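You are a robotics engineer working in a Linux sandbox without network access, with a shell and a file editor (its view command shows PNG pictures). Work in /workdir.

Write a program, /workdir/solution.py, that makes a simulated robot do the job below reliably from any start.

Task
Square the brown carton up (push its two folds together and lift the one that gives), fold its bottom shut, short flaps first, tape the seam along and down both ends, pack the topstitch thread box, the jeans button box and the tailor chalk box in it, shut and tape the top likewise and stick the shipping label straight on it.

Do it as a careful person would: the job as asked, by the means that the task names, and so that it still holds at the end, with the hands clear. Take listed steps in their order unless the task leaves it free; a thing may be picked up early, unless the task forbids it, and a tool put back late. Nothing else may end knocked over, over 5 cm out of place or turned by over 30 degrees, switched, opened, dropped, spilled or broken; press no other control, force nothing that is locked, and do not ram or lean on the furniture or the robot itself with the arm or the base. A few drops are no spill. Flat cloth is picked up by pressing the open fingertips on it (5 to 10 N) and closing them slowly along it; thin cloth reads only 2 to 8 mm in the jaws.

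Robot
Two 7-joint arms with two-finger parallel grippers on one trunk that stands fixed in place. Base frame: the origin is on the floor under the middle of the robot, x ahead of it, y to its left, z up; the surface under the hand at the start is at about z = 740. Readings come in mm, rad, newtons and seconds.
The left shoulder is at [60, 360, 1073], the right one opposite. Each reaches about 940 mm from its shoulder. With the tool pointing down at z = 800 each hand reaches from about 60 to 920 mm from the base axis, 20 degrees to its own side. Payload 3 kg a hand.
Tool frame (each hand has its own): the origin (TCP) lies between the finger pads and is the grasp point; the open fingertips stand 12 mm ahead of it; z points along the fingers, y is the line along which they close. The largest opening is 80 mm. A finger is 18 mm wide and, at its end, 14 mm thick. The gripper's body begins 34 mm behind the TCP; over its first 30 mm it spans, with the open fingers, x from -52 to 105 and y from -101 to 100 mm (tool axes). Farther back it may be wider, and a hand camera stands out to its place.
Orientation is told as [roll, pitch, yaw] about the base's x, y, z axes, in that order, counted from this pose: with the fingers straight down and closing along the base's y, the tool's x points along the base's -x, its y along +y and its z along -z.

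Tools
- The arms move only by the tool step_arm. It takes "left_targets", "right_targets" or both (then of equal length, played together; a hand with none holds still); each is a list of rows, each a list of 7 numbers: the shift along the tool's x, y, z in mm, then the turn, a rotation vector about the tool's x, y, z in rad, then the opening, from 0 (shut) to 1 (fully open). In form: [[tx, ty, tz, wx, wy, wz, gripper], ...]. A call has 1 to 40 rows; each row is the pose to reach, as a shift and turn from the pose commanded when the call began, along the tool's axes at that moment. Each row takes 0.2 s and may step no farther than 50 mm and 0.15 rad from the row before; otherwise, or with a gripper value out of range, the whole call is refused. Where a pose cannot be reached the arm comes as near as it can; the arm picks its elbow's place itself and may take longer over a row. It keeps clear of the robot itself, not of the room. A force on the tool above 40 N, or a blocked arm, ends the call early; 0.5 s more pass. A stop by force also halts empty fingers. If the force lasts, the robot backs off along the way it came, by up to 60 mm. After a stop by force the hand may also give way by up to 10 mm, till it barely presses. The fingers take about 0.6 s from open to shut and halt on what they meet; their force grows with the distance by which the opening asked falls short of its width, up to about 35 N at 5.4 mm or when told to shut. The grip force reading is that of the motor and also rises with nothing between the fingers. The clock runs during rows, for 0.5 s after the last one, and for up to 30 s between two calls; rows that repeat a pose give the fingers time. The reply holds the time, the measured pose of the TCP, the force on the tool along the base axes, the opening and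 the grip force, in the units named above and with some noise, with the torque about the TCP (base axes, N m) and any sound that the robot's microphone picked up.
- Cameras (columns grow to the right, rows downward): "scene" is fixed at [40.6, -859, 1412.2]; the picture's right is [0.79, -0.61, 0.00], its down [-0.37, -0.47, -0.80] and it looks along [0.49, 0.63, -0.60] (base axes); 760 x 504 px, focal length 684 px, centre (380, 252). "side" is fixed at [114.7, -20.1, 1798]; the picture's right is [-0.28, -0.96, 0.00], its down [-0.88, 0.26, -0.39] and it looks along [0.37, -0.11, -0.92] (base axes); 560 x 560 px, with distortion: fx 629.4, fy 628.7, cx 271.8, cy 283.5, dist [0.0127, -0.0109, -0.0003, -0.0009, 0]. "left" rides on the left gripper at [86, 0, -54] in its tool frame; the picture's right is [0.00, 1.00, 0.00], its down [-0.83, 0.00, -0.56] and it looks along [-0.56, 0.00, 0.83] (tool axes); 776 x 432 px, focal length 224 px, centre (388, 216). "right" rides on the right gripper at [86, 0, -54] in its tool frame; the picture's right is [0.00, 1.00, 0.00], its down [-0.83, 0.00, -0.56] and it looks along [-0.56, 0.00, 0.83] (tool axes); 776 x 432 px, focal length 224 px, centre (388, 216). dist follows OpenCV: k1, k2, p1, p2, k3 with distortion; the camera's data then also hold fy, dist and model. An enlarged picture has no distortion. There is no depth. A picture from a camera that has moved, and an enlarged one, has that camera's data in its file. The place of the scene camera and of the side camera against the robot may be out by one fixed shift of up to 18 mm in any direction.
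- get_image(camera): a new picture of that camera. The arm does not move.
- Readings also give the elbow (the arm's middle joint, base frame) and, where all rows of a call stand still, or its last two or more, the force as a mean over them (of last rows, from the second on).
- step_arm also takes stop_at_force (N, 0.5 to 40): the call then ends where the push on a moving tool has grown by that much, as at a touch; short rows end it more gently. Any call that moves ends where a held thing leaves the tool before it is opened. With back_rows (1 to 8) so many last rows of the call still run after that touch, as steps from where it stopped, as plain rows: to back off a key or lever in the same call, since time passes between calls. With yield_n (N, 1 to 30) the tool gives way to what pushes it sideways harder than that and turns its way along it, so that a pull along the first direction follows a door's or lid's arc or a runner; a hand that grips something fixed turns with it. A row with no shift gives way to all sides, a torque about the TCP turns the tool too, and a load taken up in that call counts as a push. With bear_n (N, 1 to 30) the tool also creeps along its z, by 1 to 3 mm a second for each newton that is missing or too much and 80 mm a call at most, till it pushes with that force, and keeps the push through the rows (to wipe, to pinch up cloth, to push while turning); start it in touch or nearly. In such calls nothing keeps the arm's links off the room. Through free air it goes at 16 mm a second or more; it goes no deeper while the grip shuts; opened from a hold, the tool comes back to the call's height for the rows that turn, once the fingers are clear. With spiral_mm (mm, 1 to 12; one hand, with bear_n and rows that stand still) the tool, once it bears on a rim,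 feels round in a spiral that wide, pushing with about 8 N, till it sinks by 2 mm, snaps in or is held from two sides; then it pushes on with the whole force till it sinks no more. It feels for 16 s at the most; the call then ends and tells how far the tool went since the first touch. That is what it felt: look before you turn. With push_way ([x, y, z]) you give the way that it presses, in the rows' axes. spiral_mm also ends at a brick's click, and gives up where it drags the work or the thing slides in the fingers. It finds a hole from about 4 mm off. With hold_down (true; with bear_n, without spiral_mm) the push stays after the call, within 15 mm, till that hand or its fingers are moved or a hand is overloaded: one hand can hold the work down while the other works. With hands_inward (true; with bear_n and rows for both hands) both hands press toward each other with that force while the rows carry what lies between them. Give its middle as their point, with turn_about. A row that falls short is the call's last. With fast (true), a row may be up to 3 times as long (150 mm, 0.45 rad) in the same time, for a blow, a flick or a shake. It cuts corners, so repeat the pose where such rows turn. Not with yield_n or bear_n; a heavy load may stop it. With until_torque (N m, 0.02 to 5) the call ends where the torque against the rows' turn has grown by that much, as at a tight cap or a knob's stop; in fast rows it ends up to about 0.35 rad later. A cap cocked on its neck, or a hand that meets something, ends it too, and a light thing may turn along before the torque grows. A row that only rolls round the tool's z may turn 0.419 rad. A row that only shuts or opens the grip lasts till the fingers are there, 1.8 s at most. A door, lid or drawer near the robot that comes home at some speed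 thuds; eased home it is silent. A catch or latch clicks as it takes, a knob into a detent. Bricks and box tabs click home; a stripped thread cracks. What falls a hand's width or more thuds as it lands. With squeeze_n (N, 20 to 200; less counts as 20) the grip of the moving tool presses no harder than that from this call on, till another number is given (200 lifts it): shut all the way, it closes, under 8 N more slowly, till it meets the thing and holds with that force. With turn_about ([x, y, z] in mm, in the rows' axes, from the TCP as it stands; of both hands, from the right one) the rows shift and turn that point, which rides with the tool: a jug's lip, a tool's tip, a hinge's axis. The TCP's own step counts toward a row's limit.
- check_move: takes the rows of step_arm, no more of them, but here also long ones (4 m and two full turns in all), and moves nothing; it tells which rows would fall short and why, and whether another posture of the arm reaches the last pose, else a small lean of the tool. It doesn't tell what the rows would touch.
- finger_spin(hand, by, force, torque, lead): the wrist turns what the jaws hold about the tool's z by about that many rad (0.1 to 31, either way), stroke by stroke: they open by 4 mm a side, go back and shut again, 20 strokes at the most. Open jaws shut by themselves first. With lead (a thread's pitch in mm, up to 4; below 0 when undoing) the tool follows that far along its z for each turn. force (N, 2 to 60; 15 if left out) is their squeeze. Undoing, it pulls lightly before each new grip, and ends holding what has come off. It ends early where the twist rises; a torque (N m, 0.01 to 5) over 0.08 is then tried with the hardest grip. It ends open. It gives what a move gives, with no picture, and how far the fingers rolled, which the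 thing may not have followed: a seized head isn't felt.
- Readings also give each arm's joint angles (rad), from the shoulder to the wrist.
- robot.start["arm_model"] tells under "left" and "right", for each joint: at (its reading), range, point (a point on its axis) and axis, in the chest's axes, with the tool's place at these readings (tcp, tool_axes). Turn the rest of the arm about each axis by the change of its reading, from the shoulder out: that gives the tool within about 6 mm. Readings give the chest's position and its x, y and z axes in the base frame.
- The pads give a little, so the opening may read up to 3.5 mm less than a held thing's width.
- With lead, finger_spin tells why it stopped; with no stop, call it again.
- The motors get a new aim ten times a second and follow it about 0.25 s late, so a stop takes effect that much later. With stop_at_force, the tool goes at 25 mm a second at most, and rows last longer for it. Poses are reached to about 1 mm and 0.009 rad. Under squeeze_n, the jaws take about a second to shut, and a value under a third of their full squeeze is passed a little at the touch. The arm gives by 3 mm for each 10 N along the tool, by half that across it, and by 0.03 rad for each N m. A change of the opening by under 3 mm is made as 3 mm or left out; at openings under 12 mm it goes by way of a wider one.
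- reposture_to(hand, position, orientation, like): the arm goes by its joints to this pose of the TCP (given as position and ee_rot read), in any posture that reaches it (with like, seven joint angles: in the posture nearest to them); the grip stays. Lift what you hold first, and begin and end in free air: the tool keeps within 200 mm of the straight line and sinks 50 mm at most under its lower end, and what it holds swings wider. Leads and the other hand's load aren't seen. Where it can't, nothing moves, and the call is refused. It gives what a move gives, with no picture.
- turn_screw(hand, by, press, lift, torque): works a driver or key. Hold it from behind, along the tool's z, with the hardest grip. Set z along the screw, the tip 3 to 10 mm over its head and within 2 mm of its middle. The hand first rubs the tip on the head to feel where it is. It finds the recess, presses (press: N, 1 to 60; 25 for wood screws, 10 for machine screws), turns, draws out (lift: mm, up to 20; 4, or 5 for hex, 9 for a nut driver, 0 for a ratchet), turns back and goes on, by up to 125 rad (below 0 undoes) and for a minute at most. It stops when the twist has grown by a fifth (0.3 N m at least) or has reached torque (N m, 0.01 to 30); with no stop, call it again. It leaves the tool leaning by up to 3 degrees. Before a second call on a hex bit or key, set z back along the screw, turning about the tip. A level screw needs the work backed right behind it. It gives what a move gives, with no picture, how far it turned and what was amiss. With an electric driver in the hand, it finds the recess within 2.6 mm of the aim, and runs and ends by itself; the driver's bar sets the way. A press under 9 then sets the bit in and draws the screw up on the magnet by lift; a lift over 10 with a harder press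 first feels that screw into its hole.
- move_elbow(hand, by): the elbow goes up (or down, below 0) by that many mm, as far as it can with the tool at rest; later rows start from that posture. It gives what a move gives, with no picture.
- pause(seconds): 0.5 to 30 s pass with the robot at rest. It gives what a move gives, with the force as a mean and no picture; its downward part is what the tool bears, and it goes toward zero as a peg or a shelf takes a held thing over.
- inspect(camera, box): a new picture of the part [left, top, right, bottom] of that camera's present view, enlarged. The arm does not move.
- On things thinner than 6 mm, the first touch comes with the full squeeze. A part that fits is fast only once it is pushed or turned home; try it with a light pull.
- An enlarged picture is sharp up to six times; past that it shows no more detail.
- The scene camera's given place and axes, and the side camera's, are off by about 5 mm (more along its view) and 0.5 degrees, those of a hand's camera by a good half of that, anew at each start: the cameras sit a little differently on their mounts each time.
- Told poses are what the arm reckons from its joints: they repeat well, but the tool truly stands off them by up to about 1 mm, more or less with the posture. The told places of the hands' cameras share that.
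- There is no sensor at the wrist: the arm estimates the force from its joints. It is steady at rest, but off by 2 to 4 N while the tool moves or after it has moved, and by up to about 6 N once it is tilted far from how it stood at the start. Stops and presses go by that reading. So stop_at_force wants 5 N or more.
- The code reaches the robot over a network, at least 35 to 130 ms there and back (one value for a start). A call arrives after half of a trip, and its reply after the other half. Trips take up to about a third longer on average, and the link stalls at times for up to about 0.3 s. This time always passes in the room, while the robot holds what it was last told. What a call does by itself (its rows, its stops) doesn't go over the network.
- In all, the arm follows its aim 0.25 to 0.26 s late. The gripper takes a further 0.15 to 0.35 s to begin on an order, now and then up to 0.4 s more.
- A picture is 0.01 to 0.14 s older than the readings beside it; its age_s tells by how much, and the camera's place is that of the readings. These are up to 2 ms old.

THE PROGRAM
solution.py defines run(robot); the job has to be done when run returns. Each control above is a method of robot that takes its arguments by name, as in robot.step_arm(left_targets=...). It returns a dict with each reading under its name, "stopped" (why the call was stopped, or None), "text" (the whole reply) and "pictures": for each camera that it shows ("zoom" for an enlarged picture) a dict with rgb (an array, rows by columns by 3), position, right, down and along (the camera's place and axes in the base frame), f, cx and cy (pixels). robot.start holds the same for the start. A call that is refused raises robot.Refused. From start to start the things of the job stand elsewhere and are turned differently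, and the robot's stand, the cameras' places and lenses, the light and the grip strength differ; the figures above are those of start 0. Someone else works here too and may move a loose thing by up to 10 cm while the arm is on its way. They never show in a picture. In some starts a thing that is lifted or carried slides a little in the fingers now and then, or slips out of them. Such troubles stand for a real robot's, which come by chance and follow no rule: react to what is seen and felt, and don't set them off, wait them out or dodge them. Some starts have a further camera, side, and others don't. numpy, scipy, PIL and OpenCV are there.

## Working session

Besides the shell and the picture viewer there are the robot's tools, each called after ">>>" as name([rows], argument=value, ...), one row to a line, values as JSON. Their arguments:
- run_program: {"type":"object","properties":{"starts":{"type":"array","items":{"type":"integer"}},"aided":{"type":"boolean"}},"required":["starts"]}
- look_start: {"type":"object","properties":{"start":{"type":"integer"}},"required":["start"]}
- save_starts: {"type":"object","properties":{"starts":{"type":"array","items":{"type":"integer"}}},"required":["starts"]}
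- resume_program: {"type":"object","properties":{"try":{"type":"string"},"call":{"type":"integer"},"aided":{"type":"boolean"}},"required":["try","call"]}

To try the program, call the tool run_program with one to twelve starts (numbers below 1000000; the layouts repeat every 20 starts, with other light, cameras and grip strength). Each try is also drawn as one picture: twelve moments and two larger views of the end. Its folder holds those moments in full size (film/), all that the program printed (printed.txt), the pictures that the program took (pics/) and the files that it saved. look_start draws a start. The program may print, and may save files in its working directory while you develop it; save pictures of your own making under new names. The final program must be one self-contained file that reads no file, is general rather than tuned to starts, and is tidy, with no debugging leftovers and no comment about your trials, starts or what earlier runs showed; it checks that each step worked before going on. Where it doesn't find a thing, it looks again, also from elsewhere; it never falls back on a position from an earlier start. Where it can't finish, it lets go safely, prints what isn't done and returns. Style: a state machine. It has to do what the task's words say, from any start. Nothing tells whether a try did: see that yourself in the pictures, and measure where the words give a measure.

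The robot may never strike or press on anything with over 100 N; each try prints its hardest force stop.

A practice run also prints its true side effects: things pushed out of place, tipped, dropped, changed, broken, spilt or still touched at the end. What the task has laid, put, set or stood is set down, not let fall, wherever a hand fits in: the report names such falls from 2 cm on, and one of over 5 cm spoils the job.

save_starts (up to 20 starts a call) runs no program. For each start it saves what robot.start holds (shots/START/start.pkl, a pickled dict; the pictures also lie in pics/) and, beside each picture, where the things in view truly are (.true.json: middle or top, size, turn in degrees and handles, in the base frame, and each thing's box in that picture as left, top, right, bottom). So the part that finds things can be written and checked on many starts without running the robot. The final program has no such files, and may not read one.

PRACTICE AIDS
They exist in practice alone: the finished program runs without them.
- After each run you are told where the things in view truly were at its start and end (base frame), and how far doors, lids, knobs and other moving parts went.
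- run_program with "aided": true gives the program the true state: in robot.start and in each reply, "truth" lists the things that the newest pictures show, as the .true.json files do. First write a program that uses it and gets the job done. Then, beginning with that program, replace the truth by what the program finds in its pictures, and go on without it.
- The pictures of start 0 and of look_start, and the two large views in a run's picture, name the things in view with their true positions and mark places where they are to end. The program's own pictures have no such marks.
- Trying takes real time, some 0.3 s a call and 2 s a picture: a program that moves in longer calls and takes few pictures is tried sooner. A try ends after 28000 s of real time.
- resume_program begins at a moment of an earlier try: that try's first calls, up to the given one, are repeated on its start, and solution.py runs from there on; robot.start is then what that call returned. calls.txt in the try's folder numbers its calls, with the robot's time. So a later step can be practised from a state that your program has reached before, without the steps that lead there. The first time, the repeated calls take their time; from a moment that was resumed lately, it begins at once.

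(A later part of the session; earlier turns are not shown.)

View /workdir/v/a.png

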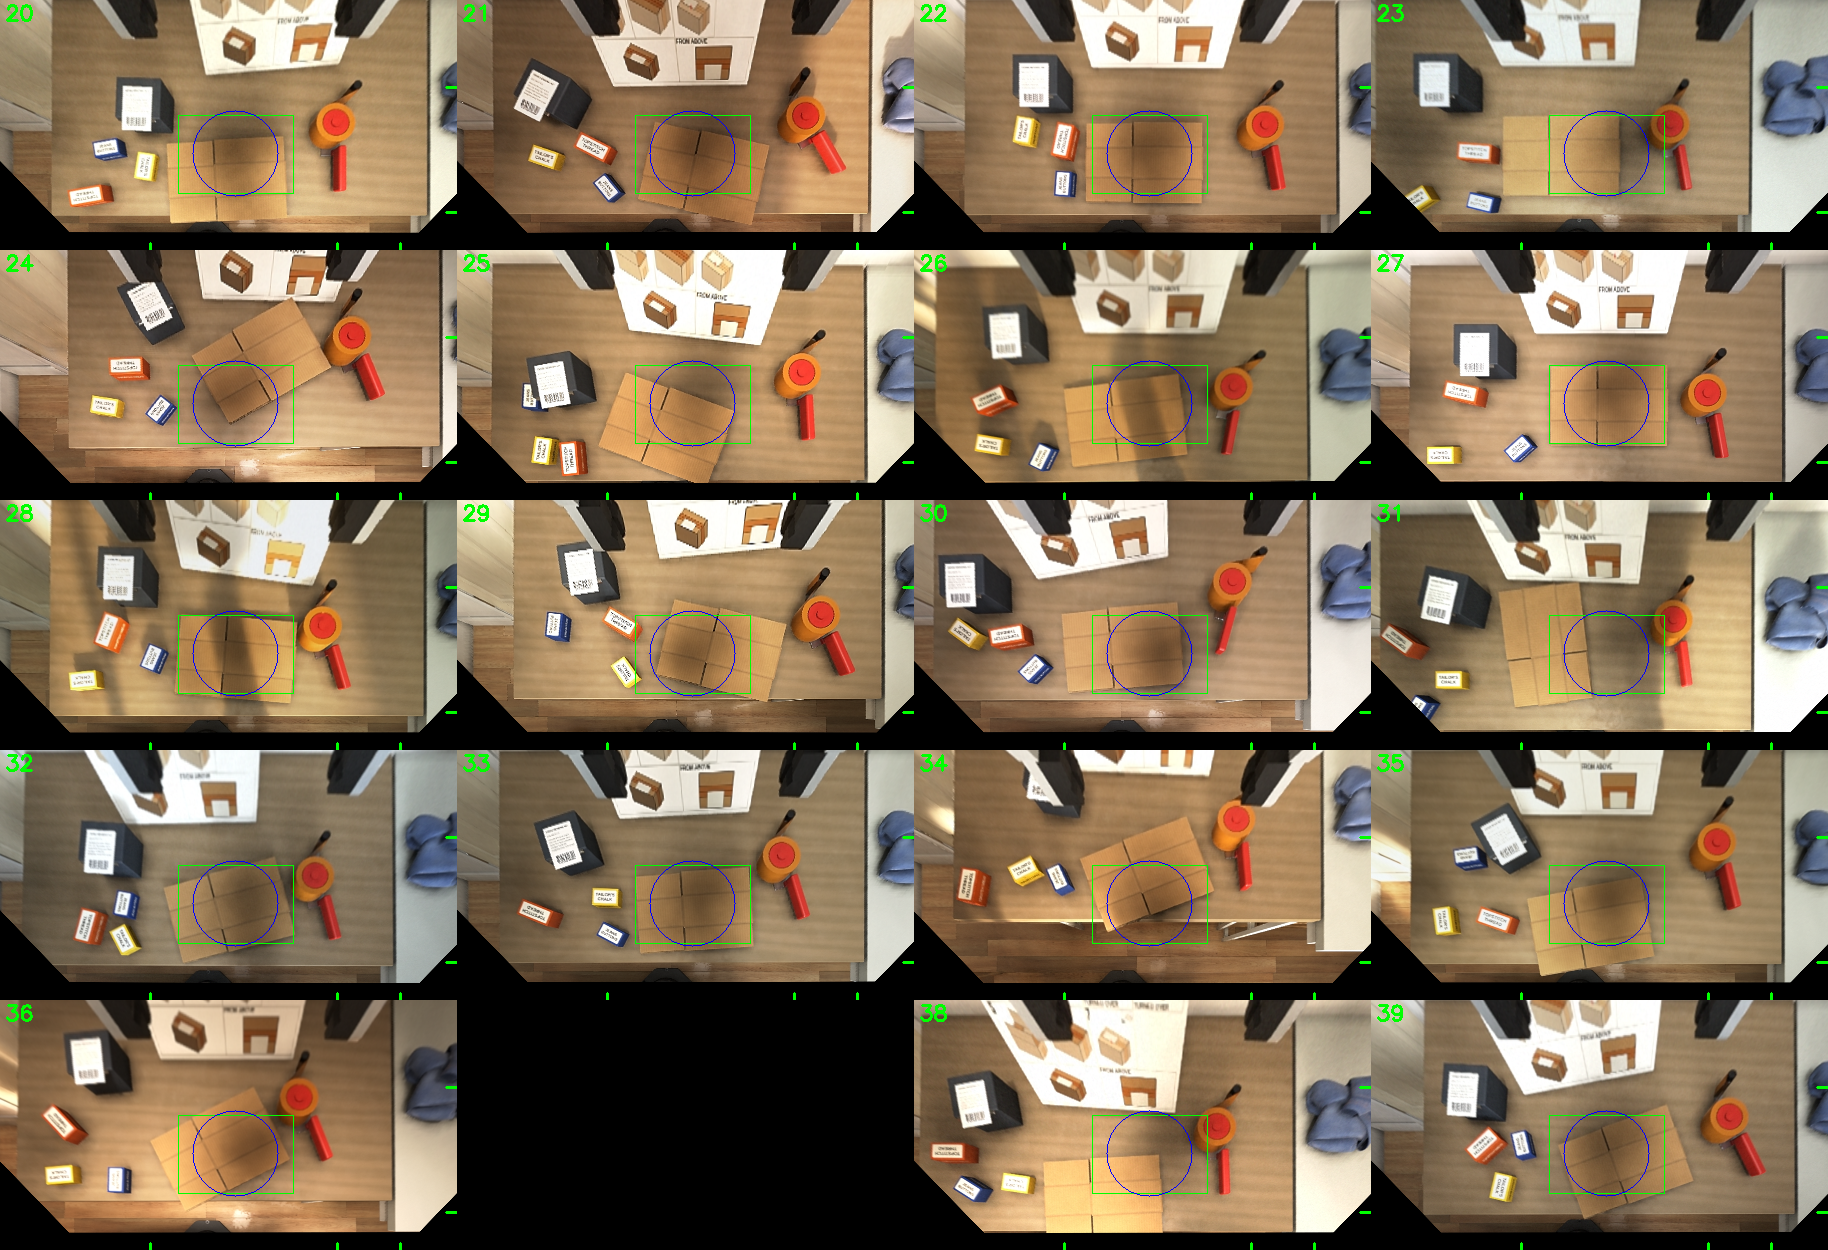

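```bash
cd /workdir; ls; ls dev; cat dev/lib0.py; cat dev/mk
```

```text
__pycache__
data
dev
pics
runs
shots
solution.py
start0
v
col.py
e1.py
e10.py
e11.py
e12.py
e13.py
e14.py
e15.py
e16.py
e17.py
e18.py
e19.py
e2.py
e20.py
e21.py
e22.py
e23.py
e24.py
e25.py
e26.py
e27.py
e28.py
e29.py
e3.py
e30.py
e31.py
e32.py
e4.py
e5.py
e6.py
e7.py
e8.py
e9.py
flap.py
gunf.py
ik1.py
ik2.py
ik3.py
ik4.py
ik5.py
ik6.py
ik7.py
lay.py
lib0.py
mk
mont
ortho.py
import numpy as np, cv2, pickle, time
from scipy.spatial.transform import Rotation as Rot
from PIL import Image
np.set_printoptions(precision=1, suppress=True, linewidth=160)
R0=np.diag([-1.,1,-1]); Z=np.array([0,0,1.]); X=np.array([1.,0,0]); Y=np.array([0,1.,0])
D=np.radians
def V(*a): return np.array(a,float)
def unit(v): v=np.asarray(v,float); return v/np.linalg.norm(v)
def rot(axis,deg): return Rot.from_rotvec(unit(axis)*D(deg)).as_matrix()
def rpy(r): return Rot.from_euler('xyz',r).as_matrix()@R0
def to_rpy(R): return Rot.from_matrix(R@R0).as_euler('xyz')
def down(yaw): return rot(Z,yaw)@R0
def frame(z,y):
    z=unit(z); y=np.asarray(y,float); y=unit(y-z*(y@z)); return np.column_stack([np.cross(y,z),y,z])
def rlog(R): return Rot.from_matrix(R).as_rotvec()
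def rexp(w): return Rot.from_rotvec(w).as_matrix()
class Abort(Exception): pass
class Bot:
    def __init__(s,robot):
        s.r=robot; s.last=robot.start; s.n=0; s.cmd={}; s.g={}
        for h in ('left','right'):
            s.sync(h); w=s.last[h+'_grip_width']; s.g[h]=0. if (s.last[h+'_gripper_force']>10 or w<2) else w/80
    def sync(s,h): s.cmd[h]=s.pose(h)
    def pose(s,h): return np.array(s.last[h+'_position']),rpy(s.last[h+'_ee_rot'])
    def F(s,h): return np.array(s.last.get(h+'_mean force',s.last[h+'_ft_force']))
    def call(s,name,**k):
        r=getattr(s.r,name)(**k); s.n+=1
        if 'left_position' in r: s.last=r
        if 'truth' in r: s.tr=r['truth']
        return r
    def T(s):
        return {t['name'].replace('brown carton ',''):t for t in getattr(s,'tr',s.r.start.get('truth',[]))}
    def path(s,ways,v=40,w=0.12):
        "ways: list of {hand:(p,R,g)}; None keeps"
        hs=sorted({h for x in ways for h in x}); cur={h:(*s.cmd[h],s.g[h]) for h in hs}; out=[]
        for x in ways:
            nx={}
            for h in hs:
                t=tuple(x.get(h,()))+(None,)*3
                nx[h]=tuple(cur[h][i] if t[i] is None else t[i] for i in range(3))
            n=max(max(np.linalg.norm(np.array(nx[h][0])-cur[h][0])/v,np.linalg.norm(rlog(cur[h][1].T@nx[h][1]))/w) for h in hs)
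            n=max(1,int(np.ceil(n-1e-6)))
            for i in range(1,n+1):
                a=i/n
                out.append({h:(cur[h][0]+a*(np.array(nx[h][0],float)-cur[h][0]),cur[h][1]@rexp(a*rlog(cur[h][1].T@nx[h][1])),nx[h][2]) for h in hs})
            cur={h:(np.array(nx[h][0],float),nx[h][1],nx[h][2]) for h in hs}
        return out
    def rows(s,pts):
        k={}
        for h in pts[0]:
            p0,Rc=s.cmd[h]
            k[h+'_targets']=[[*map(float,Rc.T@(q[h][0]-p0)),*map(float,rlog(Rc.T@q[h][1])),float(q[h][2])] for q in pts]
        return k
    def run(s,ways,v=40,w=0.12,**kw):
        pts=s.path(ways,v,w)
        while pts:
            n=1
            while n<min(40,len(pts)) and all(np.linalg.norm(rlog(s.cmd[h][1].T@pts[n][h][1]))<2.6 for h in pts[0]): n+=1
            c,pts=pts[:n],pts[n:]
            r=s.call('step_arm',**s.rows(c),**kw)
            for h in c[0]: s.cmd[h]=c[-1][h][:2]; s.g[h]=c[-1][h][2]
            ex=[l for l in r['text'].split('\n') if not l.startswith(('left_','right_','chest','clock','stops so','left joints','right joints'))]
            short='out of reach' in r['text']
            if ex: print('  [%d]'%s.n,[l[:150] for l in ex])
            if (short or (r['stopped'] and not ({'stop_at_force','bear_n'}&set(kw)))) and getattr(s,'strict',True): s.say('ABORT'); print(s.last['left_joint angles'],s.last['right_joint angles']); s.pic('scene','abort'); raise Abort()
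            if r['stopped'] or short or 'bear_n' in kw or 'yield_n' in kw:
                for h in c[0]: s.sync(h)
                if r['stopped'] or short: return r['stopped'] or 'short'
            for h in c[0]:
                e=np.linalg.norm(s.pose(h)[0]-s.cmd[h][0]); ea=np.linalg.norm(rlog(s.pose(h)[1].T@s.cmd[h][1]))
                if e>12 or ea>0.1: print('  [%d] %s off by %.0f mm %.2f rad'%(s.n,h,e,ea))
        return None
    def go(s,h,p=None,R=None,g=None,**kw): return s.run([{h:(p,R,g)}],**kw)
    def by(s,h,d,**kw): return s.go(h,s.cmd[h][0]+np.array(d,float),**kw)
    def grip(s,h,g,**kw): return s.run([{h:(None,None,g)}]*2,**kw)
    def repost(s,h,p,R,like=None):
        k={} if like is None else dict(like=[float(a) for a in like])
        s.call('reposture_to',hand=h,position=[float(a) for a in p],orientation=[float(a) for a in to_rpy(R)],**k); s.sync(h)
    def pause(s,t): s.call('pause',seconds=t)
    def pic(s,cam,name=None,box=None):
        p=s.call('inspect',camera=cam,box=[int(b) for b in box])['pictures']['zoom'] if box is not None else s.call('get_image',camera=cam)['pictures'][cam]
        if name: Image.fromarray(p['rgb']).save(name+'.png'); pickle.dump(p,open(name+'.pkl','wb'))
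        return p
    def say(s,tag=''):
        T=s.T(); a=' '.join('%s=%.0f'%(''.join(w[0] for w in n.split()),t['now']) for n,t in sorted(T.items()) if 'now' in t and (abs(t['now'])>2.5) and n not in('back wall','right wall'))
        c=T.get('brown carton',{})
        print('[%d] t=%.0f %s | L'%(s.n,s.last['clock'],tag),s.pose('left')[0],s.F('left'),'%.0f'%s.last['left_grip_width'],'R',s.pose('right')[0],s.F('right'),'%.0f'%s.last['right_grip_width'],'|',c.get('centre'),c.get('yaw'),c.get('tilt'),a)
def proj(c,P):
    d=np.asarray(P,float)-c['position']; z=d@c['along']
    return np.stack([c['cx']+c['f']*(d@c['right'])/z,c['cy']+c.get('fy',c['f'])*(d@c['down'])/z],-1)
def ray(c,u,v): return np.array(c['along'])+np.array(c['right'])*(u-c['cx'])/c['f']+np.array(c['down'])*(v-c['cy'])/c.get('fy',c['f'])
def onz(c,u,v,z): d=ray(c,u,v); p=np.array(c['position']); return p+d*(z-p[2])/d[2]
CAM=V(86,0,-54); CAMDIR=V(-0.5625,0,0.8268)
def look_pose(target,dirn,dist,right):
    "tool pose whose camera looks along dirn at target"
    a=unit(dirn); y=np.asarray(right,float); y=unit(y-a*(y@a))
    Cw=np.column_stack([np.cross(y,a),y,a]); Ct=np.column_stack([np.cross(Y,CAMDIR),Y,CAMDIR])
    R=Cw@Ct.T; return np.array(target)-a*dist-R@CAM,R
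def box_at(c,P,half):
    u,v=proj(c,P); z=(np.array(P)-c['position'])@c['along']; r=half*c['f']/z; H,W=c['rgb'].shape[:2]
    return [max(0,u-r*W/H),max(0,v-r),min(W,u+r*W/H),min(H,v+r)]
# ---- kinematics
class Kin:
    def __init__(s,start,h):
        m=start['arm_model'][h]; s.at=np.array(m['at']); s.ax=np.array([unit(a) for a in m['axis']]); c=np.array(start['chest position'])
        s.pt=np.array(m['point'])+c; s.tcp=np.array(m['tcp'])+c; s.R=Rot.from_matrix(np.array(m['tool_axes']).T).as_matrix(); s.lo,s.hi=np.array(m['range']).T
        s.K=[np.array([[0,-a[2],a[1]],[a[2],0,-a[0]],[-a[1],a[0],0]]) for a in s.ax]; s.K2=[k@k for k in s.K]
    def fk(s,q):
        R=np.eye(3); t=np.zeros(3); A=[];P=[]
        for i in range(7):
            A.append(R@s.ax[i]); P.append(R@s.pt[i]+t); d=q[i]-s.at[i]
            Ri=np.eye(3)+np.sin(d)*s.K[i]+(1-np.cos(d))*s.K2[i]; t=t+R@(s.pt[i]-Ri@s.pt[i]); R=R@Ri
        return R@s.tcp+t,R@s.R,np.array(A),np.array(P)
    def margin(s,q): return np.minimum(q-s.lo,s.hi-q)
    def ik(s,p,R,q,n=60,null=0.3):
        q=np.array(q,float)
        for it in range(n):
            pc,Rc,A,P=s.fk(q); e=np.r_[(p-pc)/300,rlog(R@Rc.T)]
            J=np.vstack([np.cross(A,pc-P).T/300,A.T]); Ji=J.T@np.linalg.inv(J@J.T+1e-3*np.eye(6))
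            g=np.exp(-(q-s.lo)/0.3)-np.exp(-(s.hi-q)/0.3)
            dq=Ji@e+(null if it<n-5 else 0)*(np.eye(7)-Ji@J)@g
            q=np.clip(q+dq*min(1,0.4/(np.abs(dq).max()+1e-9)),s.lo,s.hi)
            if np.abs(dq).max()<2e-3 and np.linalg.norm(e)<2e-3: break
        return q,np.linalg.norm(e)<6e-3
    def all(s,p,R,n=20):
        rg=np.random.default_rng(0); out=[]
        for i in range(n):
            q,ok=s.ik(p,R,rg.uniform(s.lo,s.hi)*0.6+0.4*s.at,100)
            if ok and all(np.abs(q-o).max()>0.4 for o in out): out.append(q)
        return sorted(out,key=lambda q:-s.margin(q).min())
def sweep(k,poses,q,step=0.25):
    "follow poses by IK; returns ok, least margin, joint, list of q"
    p0,Ra=k.fk(q)[:2]; Q=[]; ok=True; m=(9,0)
    for p,R in poses:
        n=int(max(np.linalg.norm(p-p0)/80,np.linalg.norm(rlog(Ra.T@R))/step))+1
        for a in np.arange(1,n+1)/n:
            q,o=k.ik(p0+a*(p-p0),Ra@rexp(a*rlog(Ra.T@R)),q,30); ok&=o; g=k.margin(q); m=min(m,(round(g.min(),2),g.argmin()+1))
        Q.append(q); p0,Ra=p,R
    return ok,m,Q
def flap_pose(H,out,a,r,R,w=40):
    "TCP so that the inner fingertip lies on the outer face of a flap (hinge H) folded by a"
    d=-out*np.sin(D(a))+Z*np.cos(D(a)); n=out*np.cos(D(a))+Z*np.sin(D(a))
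    y=R[:,1]*-np.sign(R[:,1]@out); e=[y*k+R[:,2]*12 for k in (w,w+14)]
    return H+d*(r-(e[0]+e[1])@d/2)+n*(2-min(k@n for k in e))
def gun_pose(roller,axis,lean,ga=-48):
    "tool pose; axis = tool z; lean>0: handle leans toward travel direction"
    zg=-unit(axis); a0=-Z; n0=np.cross(zg,a0); t=-n0
    a=-(Z*np.cos(D(lean))+t*np.sin(D(lean))); n=np.cross(zg,a)
    return roller+a*(ga-139)+n*(33.5),frame(axis,n)
def gs(b,t):
    G=b.T().get('red tape gun',{}); p,R=b.pose('right'); s=''
    if G: s=(R.T@(np.array(G['centre'])-p),R.T@(np.array(G['handles'][0])-p))
    print('[%d]'%b.n,t,'roller',p+R@V(-187,-33.5,0),'F',b.F('right'),b.last['right_ft_torque'],b.last['right_grip_width'],*s)
def long_pose(H,out,a,r,R):
    d=-out*np.sin(D(a))+Z*np.cos(D(a)); n=out*np.cos(D(a))+Z*np.sin(D(a))
    e=[R[:,0]*k+R[:,2]*12 for k in (-9,9)]
    return H+d*(r-(e[0]+e[1])@d/2)+n*(2-min(k@n for k in e))
class Tp:
    def __init__(s,b,C,yaw=20): s.b=b; s.C=C; s.e1=rot(Z,yaw)@X; s.e2=np.cross(Z,s.e1)
    def G(s,x,z,l,y=0): return {'right':gun_pose(s.C+s.e1*x+Z*z+s.e2*y,s.e2,l)}
    def loc(s,v): return V(v@s.e1,v@s.e2,v[2])
    def roller(s,cmd=False): p,R=s.b.cmd['right'] if cmd else s.b.pose('right'); return s.loc(p+R@V(-187,-33.5,0)-s.C)
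    def rep(s,t):
        b=s.b; b.pause(0.6); T=b.T(); c=T.get('brown carton',{})
        G=T.get('red tape gun'); tr=''
        if G:
            ax=b.pose('right')[1][:,2]; d=np.array(G['centre'])-G['handles'][0]; d=unit(d-ax*(d@ax)); a=rot(ax,10.8)@d; n=np.cross(-ax,a)
            tr=s.loc(np.array(G['centre'])+139*a-49*n-s.C)
        print('[%d]'%b.n,t,'roller',s.roller(),'true',tr,'F',s.loc(b.F('right'))-getattr(s,'F0',0),'w %.1f'%b.last['right_grip_width'],'L',s.loc(b.F('left')),c.get('centre'),[T.get(n+' flap',{}).get('now') for n in('back bottom','front bottom')])
def tip_pose(P,n,R):
    "TCP so that the fingertips touch, at P, a face of outward normal n"
    e=min((R[:,0]*k+R[:,2]*12 for k in (-9,9)),key=lambda v:v@n)
    return P-R[:,2]*12-n*((e-R[:,2]*12)@n)
def turn_ways(M0,M1,yaw0,yaw1,sense,lift,tilt=28,half=78.75,n=12):
    out=[]
    for a in np.linspace(0,1,n+1):
        e1=rot(Z,yaw0+(yaw1-yaw0)*a)@X; e2=np.cross(Z,e1); M=M0+(M1-M0)*a+Z*lift*min(1,3*a,3*(1-a)); w={}
        for h,s in (('left',1),('right',-1)):
            Rb=frame(-s*e2,np.cross(-s*e2,-Z))
            R=rot(e2,sense*180*a)@Rb@rot(Y,tilt*np.cos(np.pi*a))
            w[h]=(tip_pose(M+s*e2*half,s*e2,R),R)
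        out.append(w)
    return out
def flare_pose(H,out,a,r,R):
    d=-out*np.sin(D(a))+Z*np.cos(D(a)); n=-(out*np.cos(D(a))+Z*np.sin(D(a)))
    e=[R[:,0]*k+R[:,2]*12 for k in (-9,9)]
    return H+d*(r-(e[0]+e[1])@d/2)+n*(2-min(k@n for k in e))
def clamp(M,yaw,roll,half,tilt=12):
    e2=rot(Z,yaw)@Y; w={}
    for h,s in (('left',1),('right',-1)):
        R=rot(e2,roll)@frame(-s*e2,np.cross(-s*e2,-Z))@rot(Y,tilt*np.cos(D(roll)))
        w[h]=(tip_pose(M+s*e2*half,s*e2,R),R,1)
    return w
def quarter(M0,M1,y0,y1,r0,du,dw,half,gap=14):
    out=[clamp(M0*V(1,1,0)+Z*(740+dw+gap),y0,r0,half)]
    for a in np.linspace(0,1,7)[1:]:
        M=M0+(M1-M0)*a; M[2]=740+gap+du*np.sin(D(90*a))+dw*np.cos(D(90*a)); out.append(clamp(M,y0+(y1-y0)*a,r0+90*a,half))
    return out
#!/bin/bash
# mk exp.py [lib] -> solution.py
cd /workdir; (cat dev/${2:-lib0.py} dev/$1; printf '\n_run=run\ndef run(robot):\n    try: _run(robot)\n    except Abort: print("aborted")\n') > solution.py; python3 -m py_compile solution.py
```

```bash
cd /workdir; for f in e7 e10 e11 e13 e14 e15; do echo "#### $f"; cat dev/$f.py; done
```

```text
#### e7
def run(robot):
    b=Bot(robot); t0=time.time()
    A=V(485,-90,740); B=V(485,-310,743); u=-Y; ax=np.cross(u,Z)
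    b.run([{'left':(A-u*25+Z*120,down(-90),0.8),'right':(B+u*175+Z*120,down(90),0.8)},{'left':(A-u*16+Z*14,),'right':(B+u*168+Z*11,)}])
    b.by('left',u*5); pl=b.cmd['left'][0]
    b.by('right',-u*25,stop_at_force=6,v=2); b.pause(0.6); b.say('push')
    p0=b.cmd['right'][0]; print(p0)
    def st(th):
        sq=np.interp(th,[2,3,6,12,25,45,90],[2,6,12,11,6,4,4])
        lean=np.interp(th,[35,70],[0,30]); Rl=rot(ax,-lean*np.sign(np.cross(ax,Z)@u))
        piv=pl+u*9-Z*9
        return {'right':(p0+u*(150*np.cos(D(th))-150-sq)+Z*150*(np.sin(D(th))-np.sin(D(2))),),'left':(piv+Rl@(pl-piv)+Z*lean*0.3,Rl@down(-90))}
    for ths in ((3,6),(9,12),(18,25),(35,45),(52,60),(65,70),(75,80),(84,)):
        b.run([st(t) for t in ths],v=4,w=0.05); b.pause(0.6); b.say(str(ths[-1]))
    b.pic('scene','s0')
    for th in (75,65,55,45):
        b.run([{'right':st(th)['right']}],v=4); b.pause(0.6); b.say(str(th))
    b.by('right',u*40,v=5); b.pause(1); b.say('rel'); b.pause(20); b.say('rel')
    b.pic('scene','s1')
    print(time.time()-t0)
#### e10
def run(robot):
    b=Bot(robot); u=-Y
    b.say('0')
    b.by('left',-u*60+Z*10,v=5); b.pause(0.6); b.say('left off')
    b.by('left',-u*100+Z*250); 
    T=b.T(); th0=T['right wall']['now']; B=np.array(T['right wall']['pivot']); print(T['right wall'],T['brown carton'])
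    p0=b.cmd['right'][0]
    def st(th): return {'right':(p0+u*150*(np.cos(D(th))-np.cos(D(th0)))+Z*150*(np.sin(D(th))-np.sin(D(th0))),)}
    for th in (95,105,115,125,135,145):
        b.run([st(th-5),st(th)],v=5); b.pause(0.6); b.say(str(th))
    b.pic('scene','s0')
    for th in (135,120,105,90):
        b.run([st(th+5),st(th)],v=8); b.pause(0.6); b.say(str(th))
    b.by('right',Z*40+u*40,v=5); b.pause(1); b.say('rel'); b.pic('scene','s1')
#### e11
def run(robot):
    b=Bot(robot)
    b.run([{'right':(V(450,-650,1060),down(0),1)}]); b.say('free')
    R=frame(rot(Z,-15)@X,Z); p=V(366,-165,895); c=V(485,-197,818); z=R[:,2]
    b.run([{'left':(V(400,0,1100),down(-60),0.5)},{'left':(p-z*50+Z*140,R)},{'left':(p-z*45,R)}]); print(b.last['left_joint angles']); b.pic('left','l0')
    b.go('left',p,v=10); b.grip('left',0); b.say('pinch'); b.pic('scene','s0')
    c1=V(470,-220,900); c2=V(480,-260,880)
    b.go('left',p+Z*25,v=8); b.pause(0.6); b.say('lift')
    for a in (1/3,2/3,1):
        M=rot(Y,90*a); b.go('left',c+Z*25+(c1-c-Z*25)*min(1,a*2)+M@(p-c),M@R,v=20,w=0.08); b.say('pitch')
    b.pic('scene','s1')
    for a in (1/3,2/3,1):
        M=rot(Z,110*a)@rot(Y,90); b.go('left',c1+(c2-c1)*a+M@(p-c),M@R,v=20,w=0.08); b.say('yaw')
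    b.by('left',-Z*22,stop_at_force=5,v=5); b.pause(0.6); b.say('down'); b.pic('scene','s2')
    b.grip('left',0.5); b.pause(1); b.say('open'); b.by('left',Z*100); b.say('up')
    for n,t in b.T().items():
        if 'now' in t or 'carton' in n: print(n,t.get('centre'),t.get('pivot'),t.get('axis'),t.get('handles'))
#### e13
exec_=None
def run(robot):
    b=Bot(robot); b.say('0')
    b.by('left',V(10,20,-25)); b.by('left',-Z*25,stop_at_force=5,v=5); b.grip('left',0.5); b.pause(1); b.by('left',Z*100); b.say('up')
    T=b.T(); C=(np.array(T['brown carton']['centre'])+T['back wall']['centre'])/2; C[2]=913; print(C)
    Rs={'left':rot(X,-30)@down(0),'right':rot(X,30)@down(0)}; outs={'left':Y,'right':-Y}
    def st(a,up=0,back=0): return {h:(flap_pose(C+outs[h]*112,outs[h],a,np.interp(a,[0,90,135],[55,48,36]),Rs[h])+Z*up+outs[h]*back,Rs[h],1) for h in Rs}
    b.run([st(0,100,30),st(0,0,12)]); b.pause(0.6); b.say('in'); a=0
    for m in (20,45,70,90,110,125,140):
        b.run([st(x) for x in np.linspace(a,m,6)],v=8); b.pause(0.6); b.say('to %d'%m)
        if m in(90,140): b.pic('scene','s%d'%m)
        a=max(-5,m-60); b.run([st(x) for x in np.linspace(m,a,6)],v=8); b.pause(0.6); b.say('  back')
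    b.run([st(60,80,40)]); b.pause(10); b.say('end'); b.pic('scene','s1')
#### e14
def run(robot):
    b=Bot(robot); C=V(481,-196,0)
    b.run([{'right':(V(450,-650,1060),down(0),1),'left':(C+X*77+Z*1080,down(-90),0.4)}]); b.by('left',-Z*95); b.grip('left',0); b.by('left',Z*15,v=8)
    C2=V(480,-260,0)
    b.run([{'left':(C+(C2-C)*a+rot(Z,110*a)@X*77+Z*1000,down(-90+110*a))} for a in np.linspace(0,1,6)],w=0.08)
    b.by('left',-Z*20,stop_at_force=5,v=5); b.grip('left',0.4); b.by('left',Z*100); b.say('turned'); print(b.last['left_joint angles'])
    T=b.T(); e1=rot(Z,T['brown carton']['yaw'])@X; e2=np.cross(Z,e1); C=(np.array(T['brown carton']['centre'])+T['back wall']['centre'])/2; C[2]=917; print(C)
    outs={'left':e2,'right':-e2}; Rs={'left':rot(e1,-32)@down(-70),'right':rot(e1,32)@down(110)}
    def st(a,up=0,back=0): return {h:(long_pose(C+outs[h]*77,outs[h],a,np.interp(a,[0,90],[55,48]),Rs[h])+Z*up+outs[h]*back,Rs[h],1) for h in Rs}
    b.run([st(0,100,40),st(0,0,12)]); b.pause(0.6); b.say('in'); a=0; print(b.last['left_joint angles'],b.last['right_joint angles'])
    for m in (15,30,60,90,97):
        s=b.run([st(x) for x in np.linspace(a,m,5)],v=6); b.pause(0.6); b.say('to %d'%m); a=m
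        if s: break
    b.pic('scene','s0')
    b.run([st(x) for x in np.linspace(a,30,5)]+[st(30,80,40)],v=15); b.say('back')
    c=V(469,-571,769); a=rot(Z,10)@X; n=np.cross(Z,a); g=c-48*a-15.5*n
    Rl=rot(e2,-20)@down(20); pl=C-e1*70-Rl[:,2]*12+Z*5
    b.run([{'right':(g+Z*250,down(10),0.55),'left':(pl+Z*100,Rl,0.8)}]); b.go('left',pl+Z*40); b.go('left',pl+Z*6,v=6);b.go('left',pl+Z*3,g=0.6); b.pause(0.6); b.say('press')
    for i in range(3): b.by('left',-Z*2); b.pause(0.6); b.say('press')
    b.pic('scene','s1')
    b.go('right',g); b.grip('right',0); b.by('right',Z*250,v=25)
    p,R=gun_pose(C+e1*135+Z*(-50),e2,-10); b.go('right',p-e2*200+Z*60,R,v=25,w=0.08); b.go('right',p,v=20); gs(b,'ready'); b.say(''); b.pic('scene','s2'); print(b.last['right_joint angles'])
#### e15
def run(robot):
    b=Bot(robot); C=V(481,-195.5,913); outs={'left':Y,'right':-Y}
    def st(a,up=0,back=0):
        t=np.interp(a,[110,160],[30,8]); Rs={'left':rot(X,-t)@down(0),'right':rot(X,t)@down(0)}
        return {h:(flap_pose(C+outs[h]*112,outs[h],a,np.interp(a,[0,90,135],[55,48,36]),Rs[h])+Z*up+outs[h]*back,Rs[h],1) for h in Rs}
    b.run([st(60)]); a=60
    for m in (150,158,165,172):
        b.run([st(x) for x in np.linspace(a,m,8)],v=8); b.pause(0.6); b.say('to %d'%m)
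        a=75; b.run([st(x) for x in np.linspace(m,a,8)],v=12); b.pause(0.6); b.say('  back')
    b.run([st(60,80,40)]); b.say('end')
```

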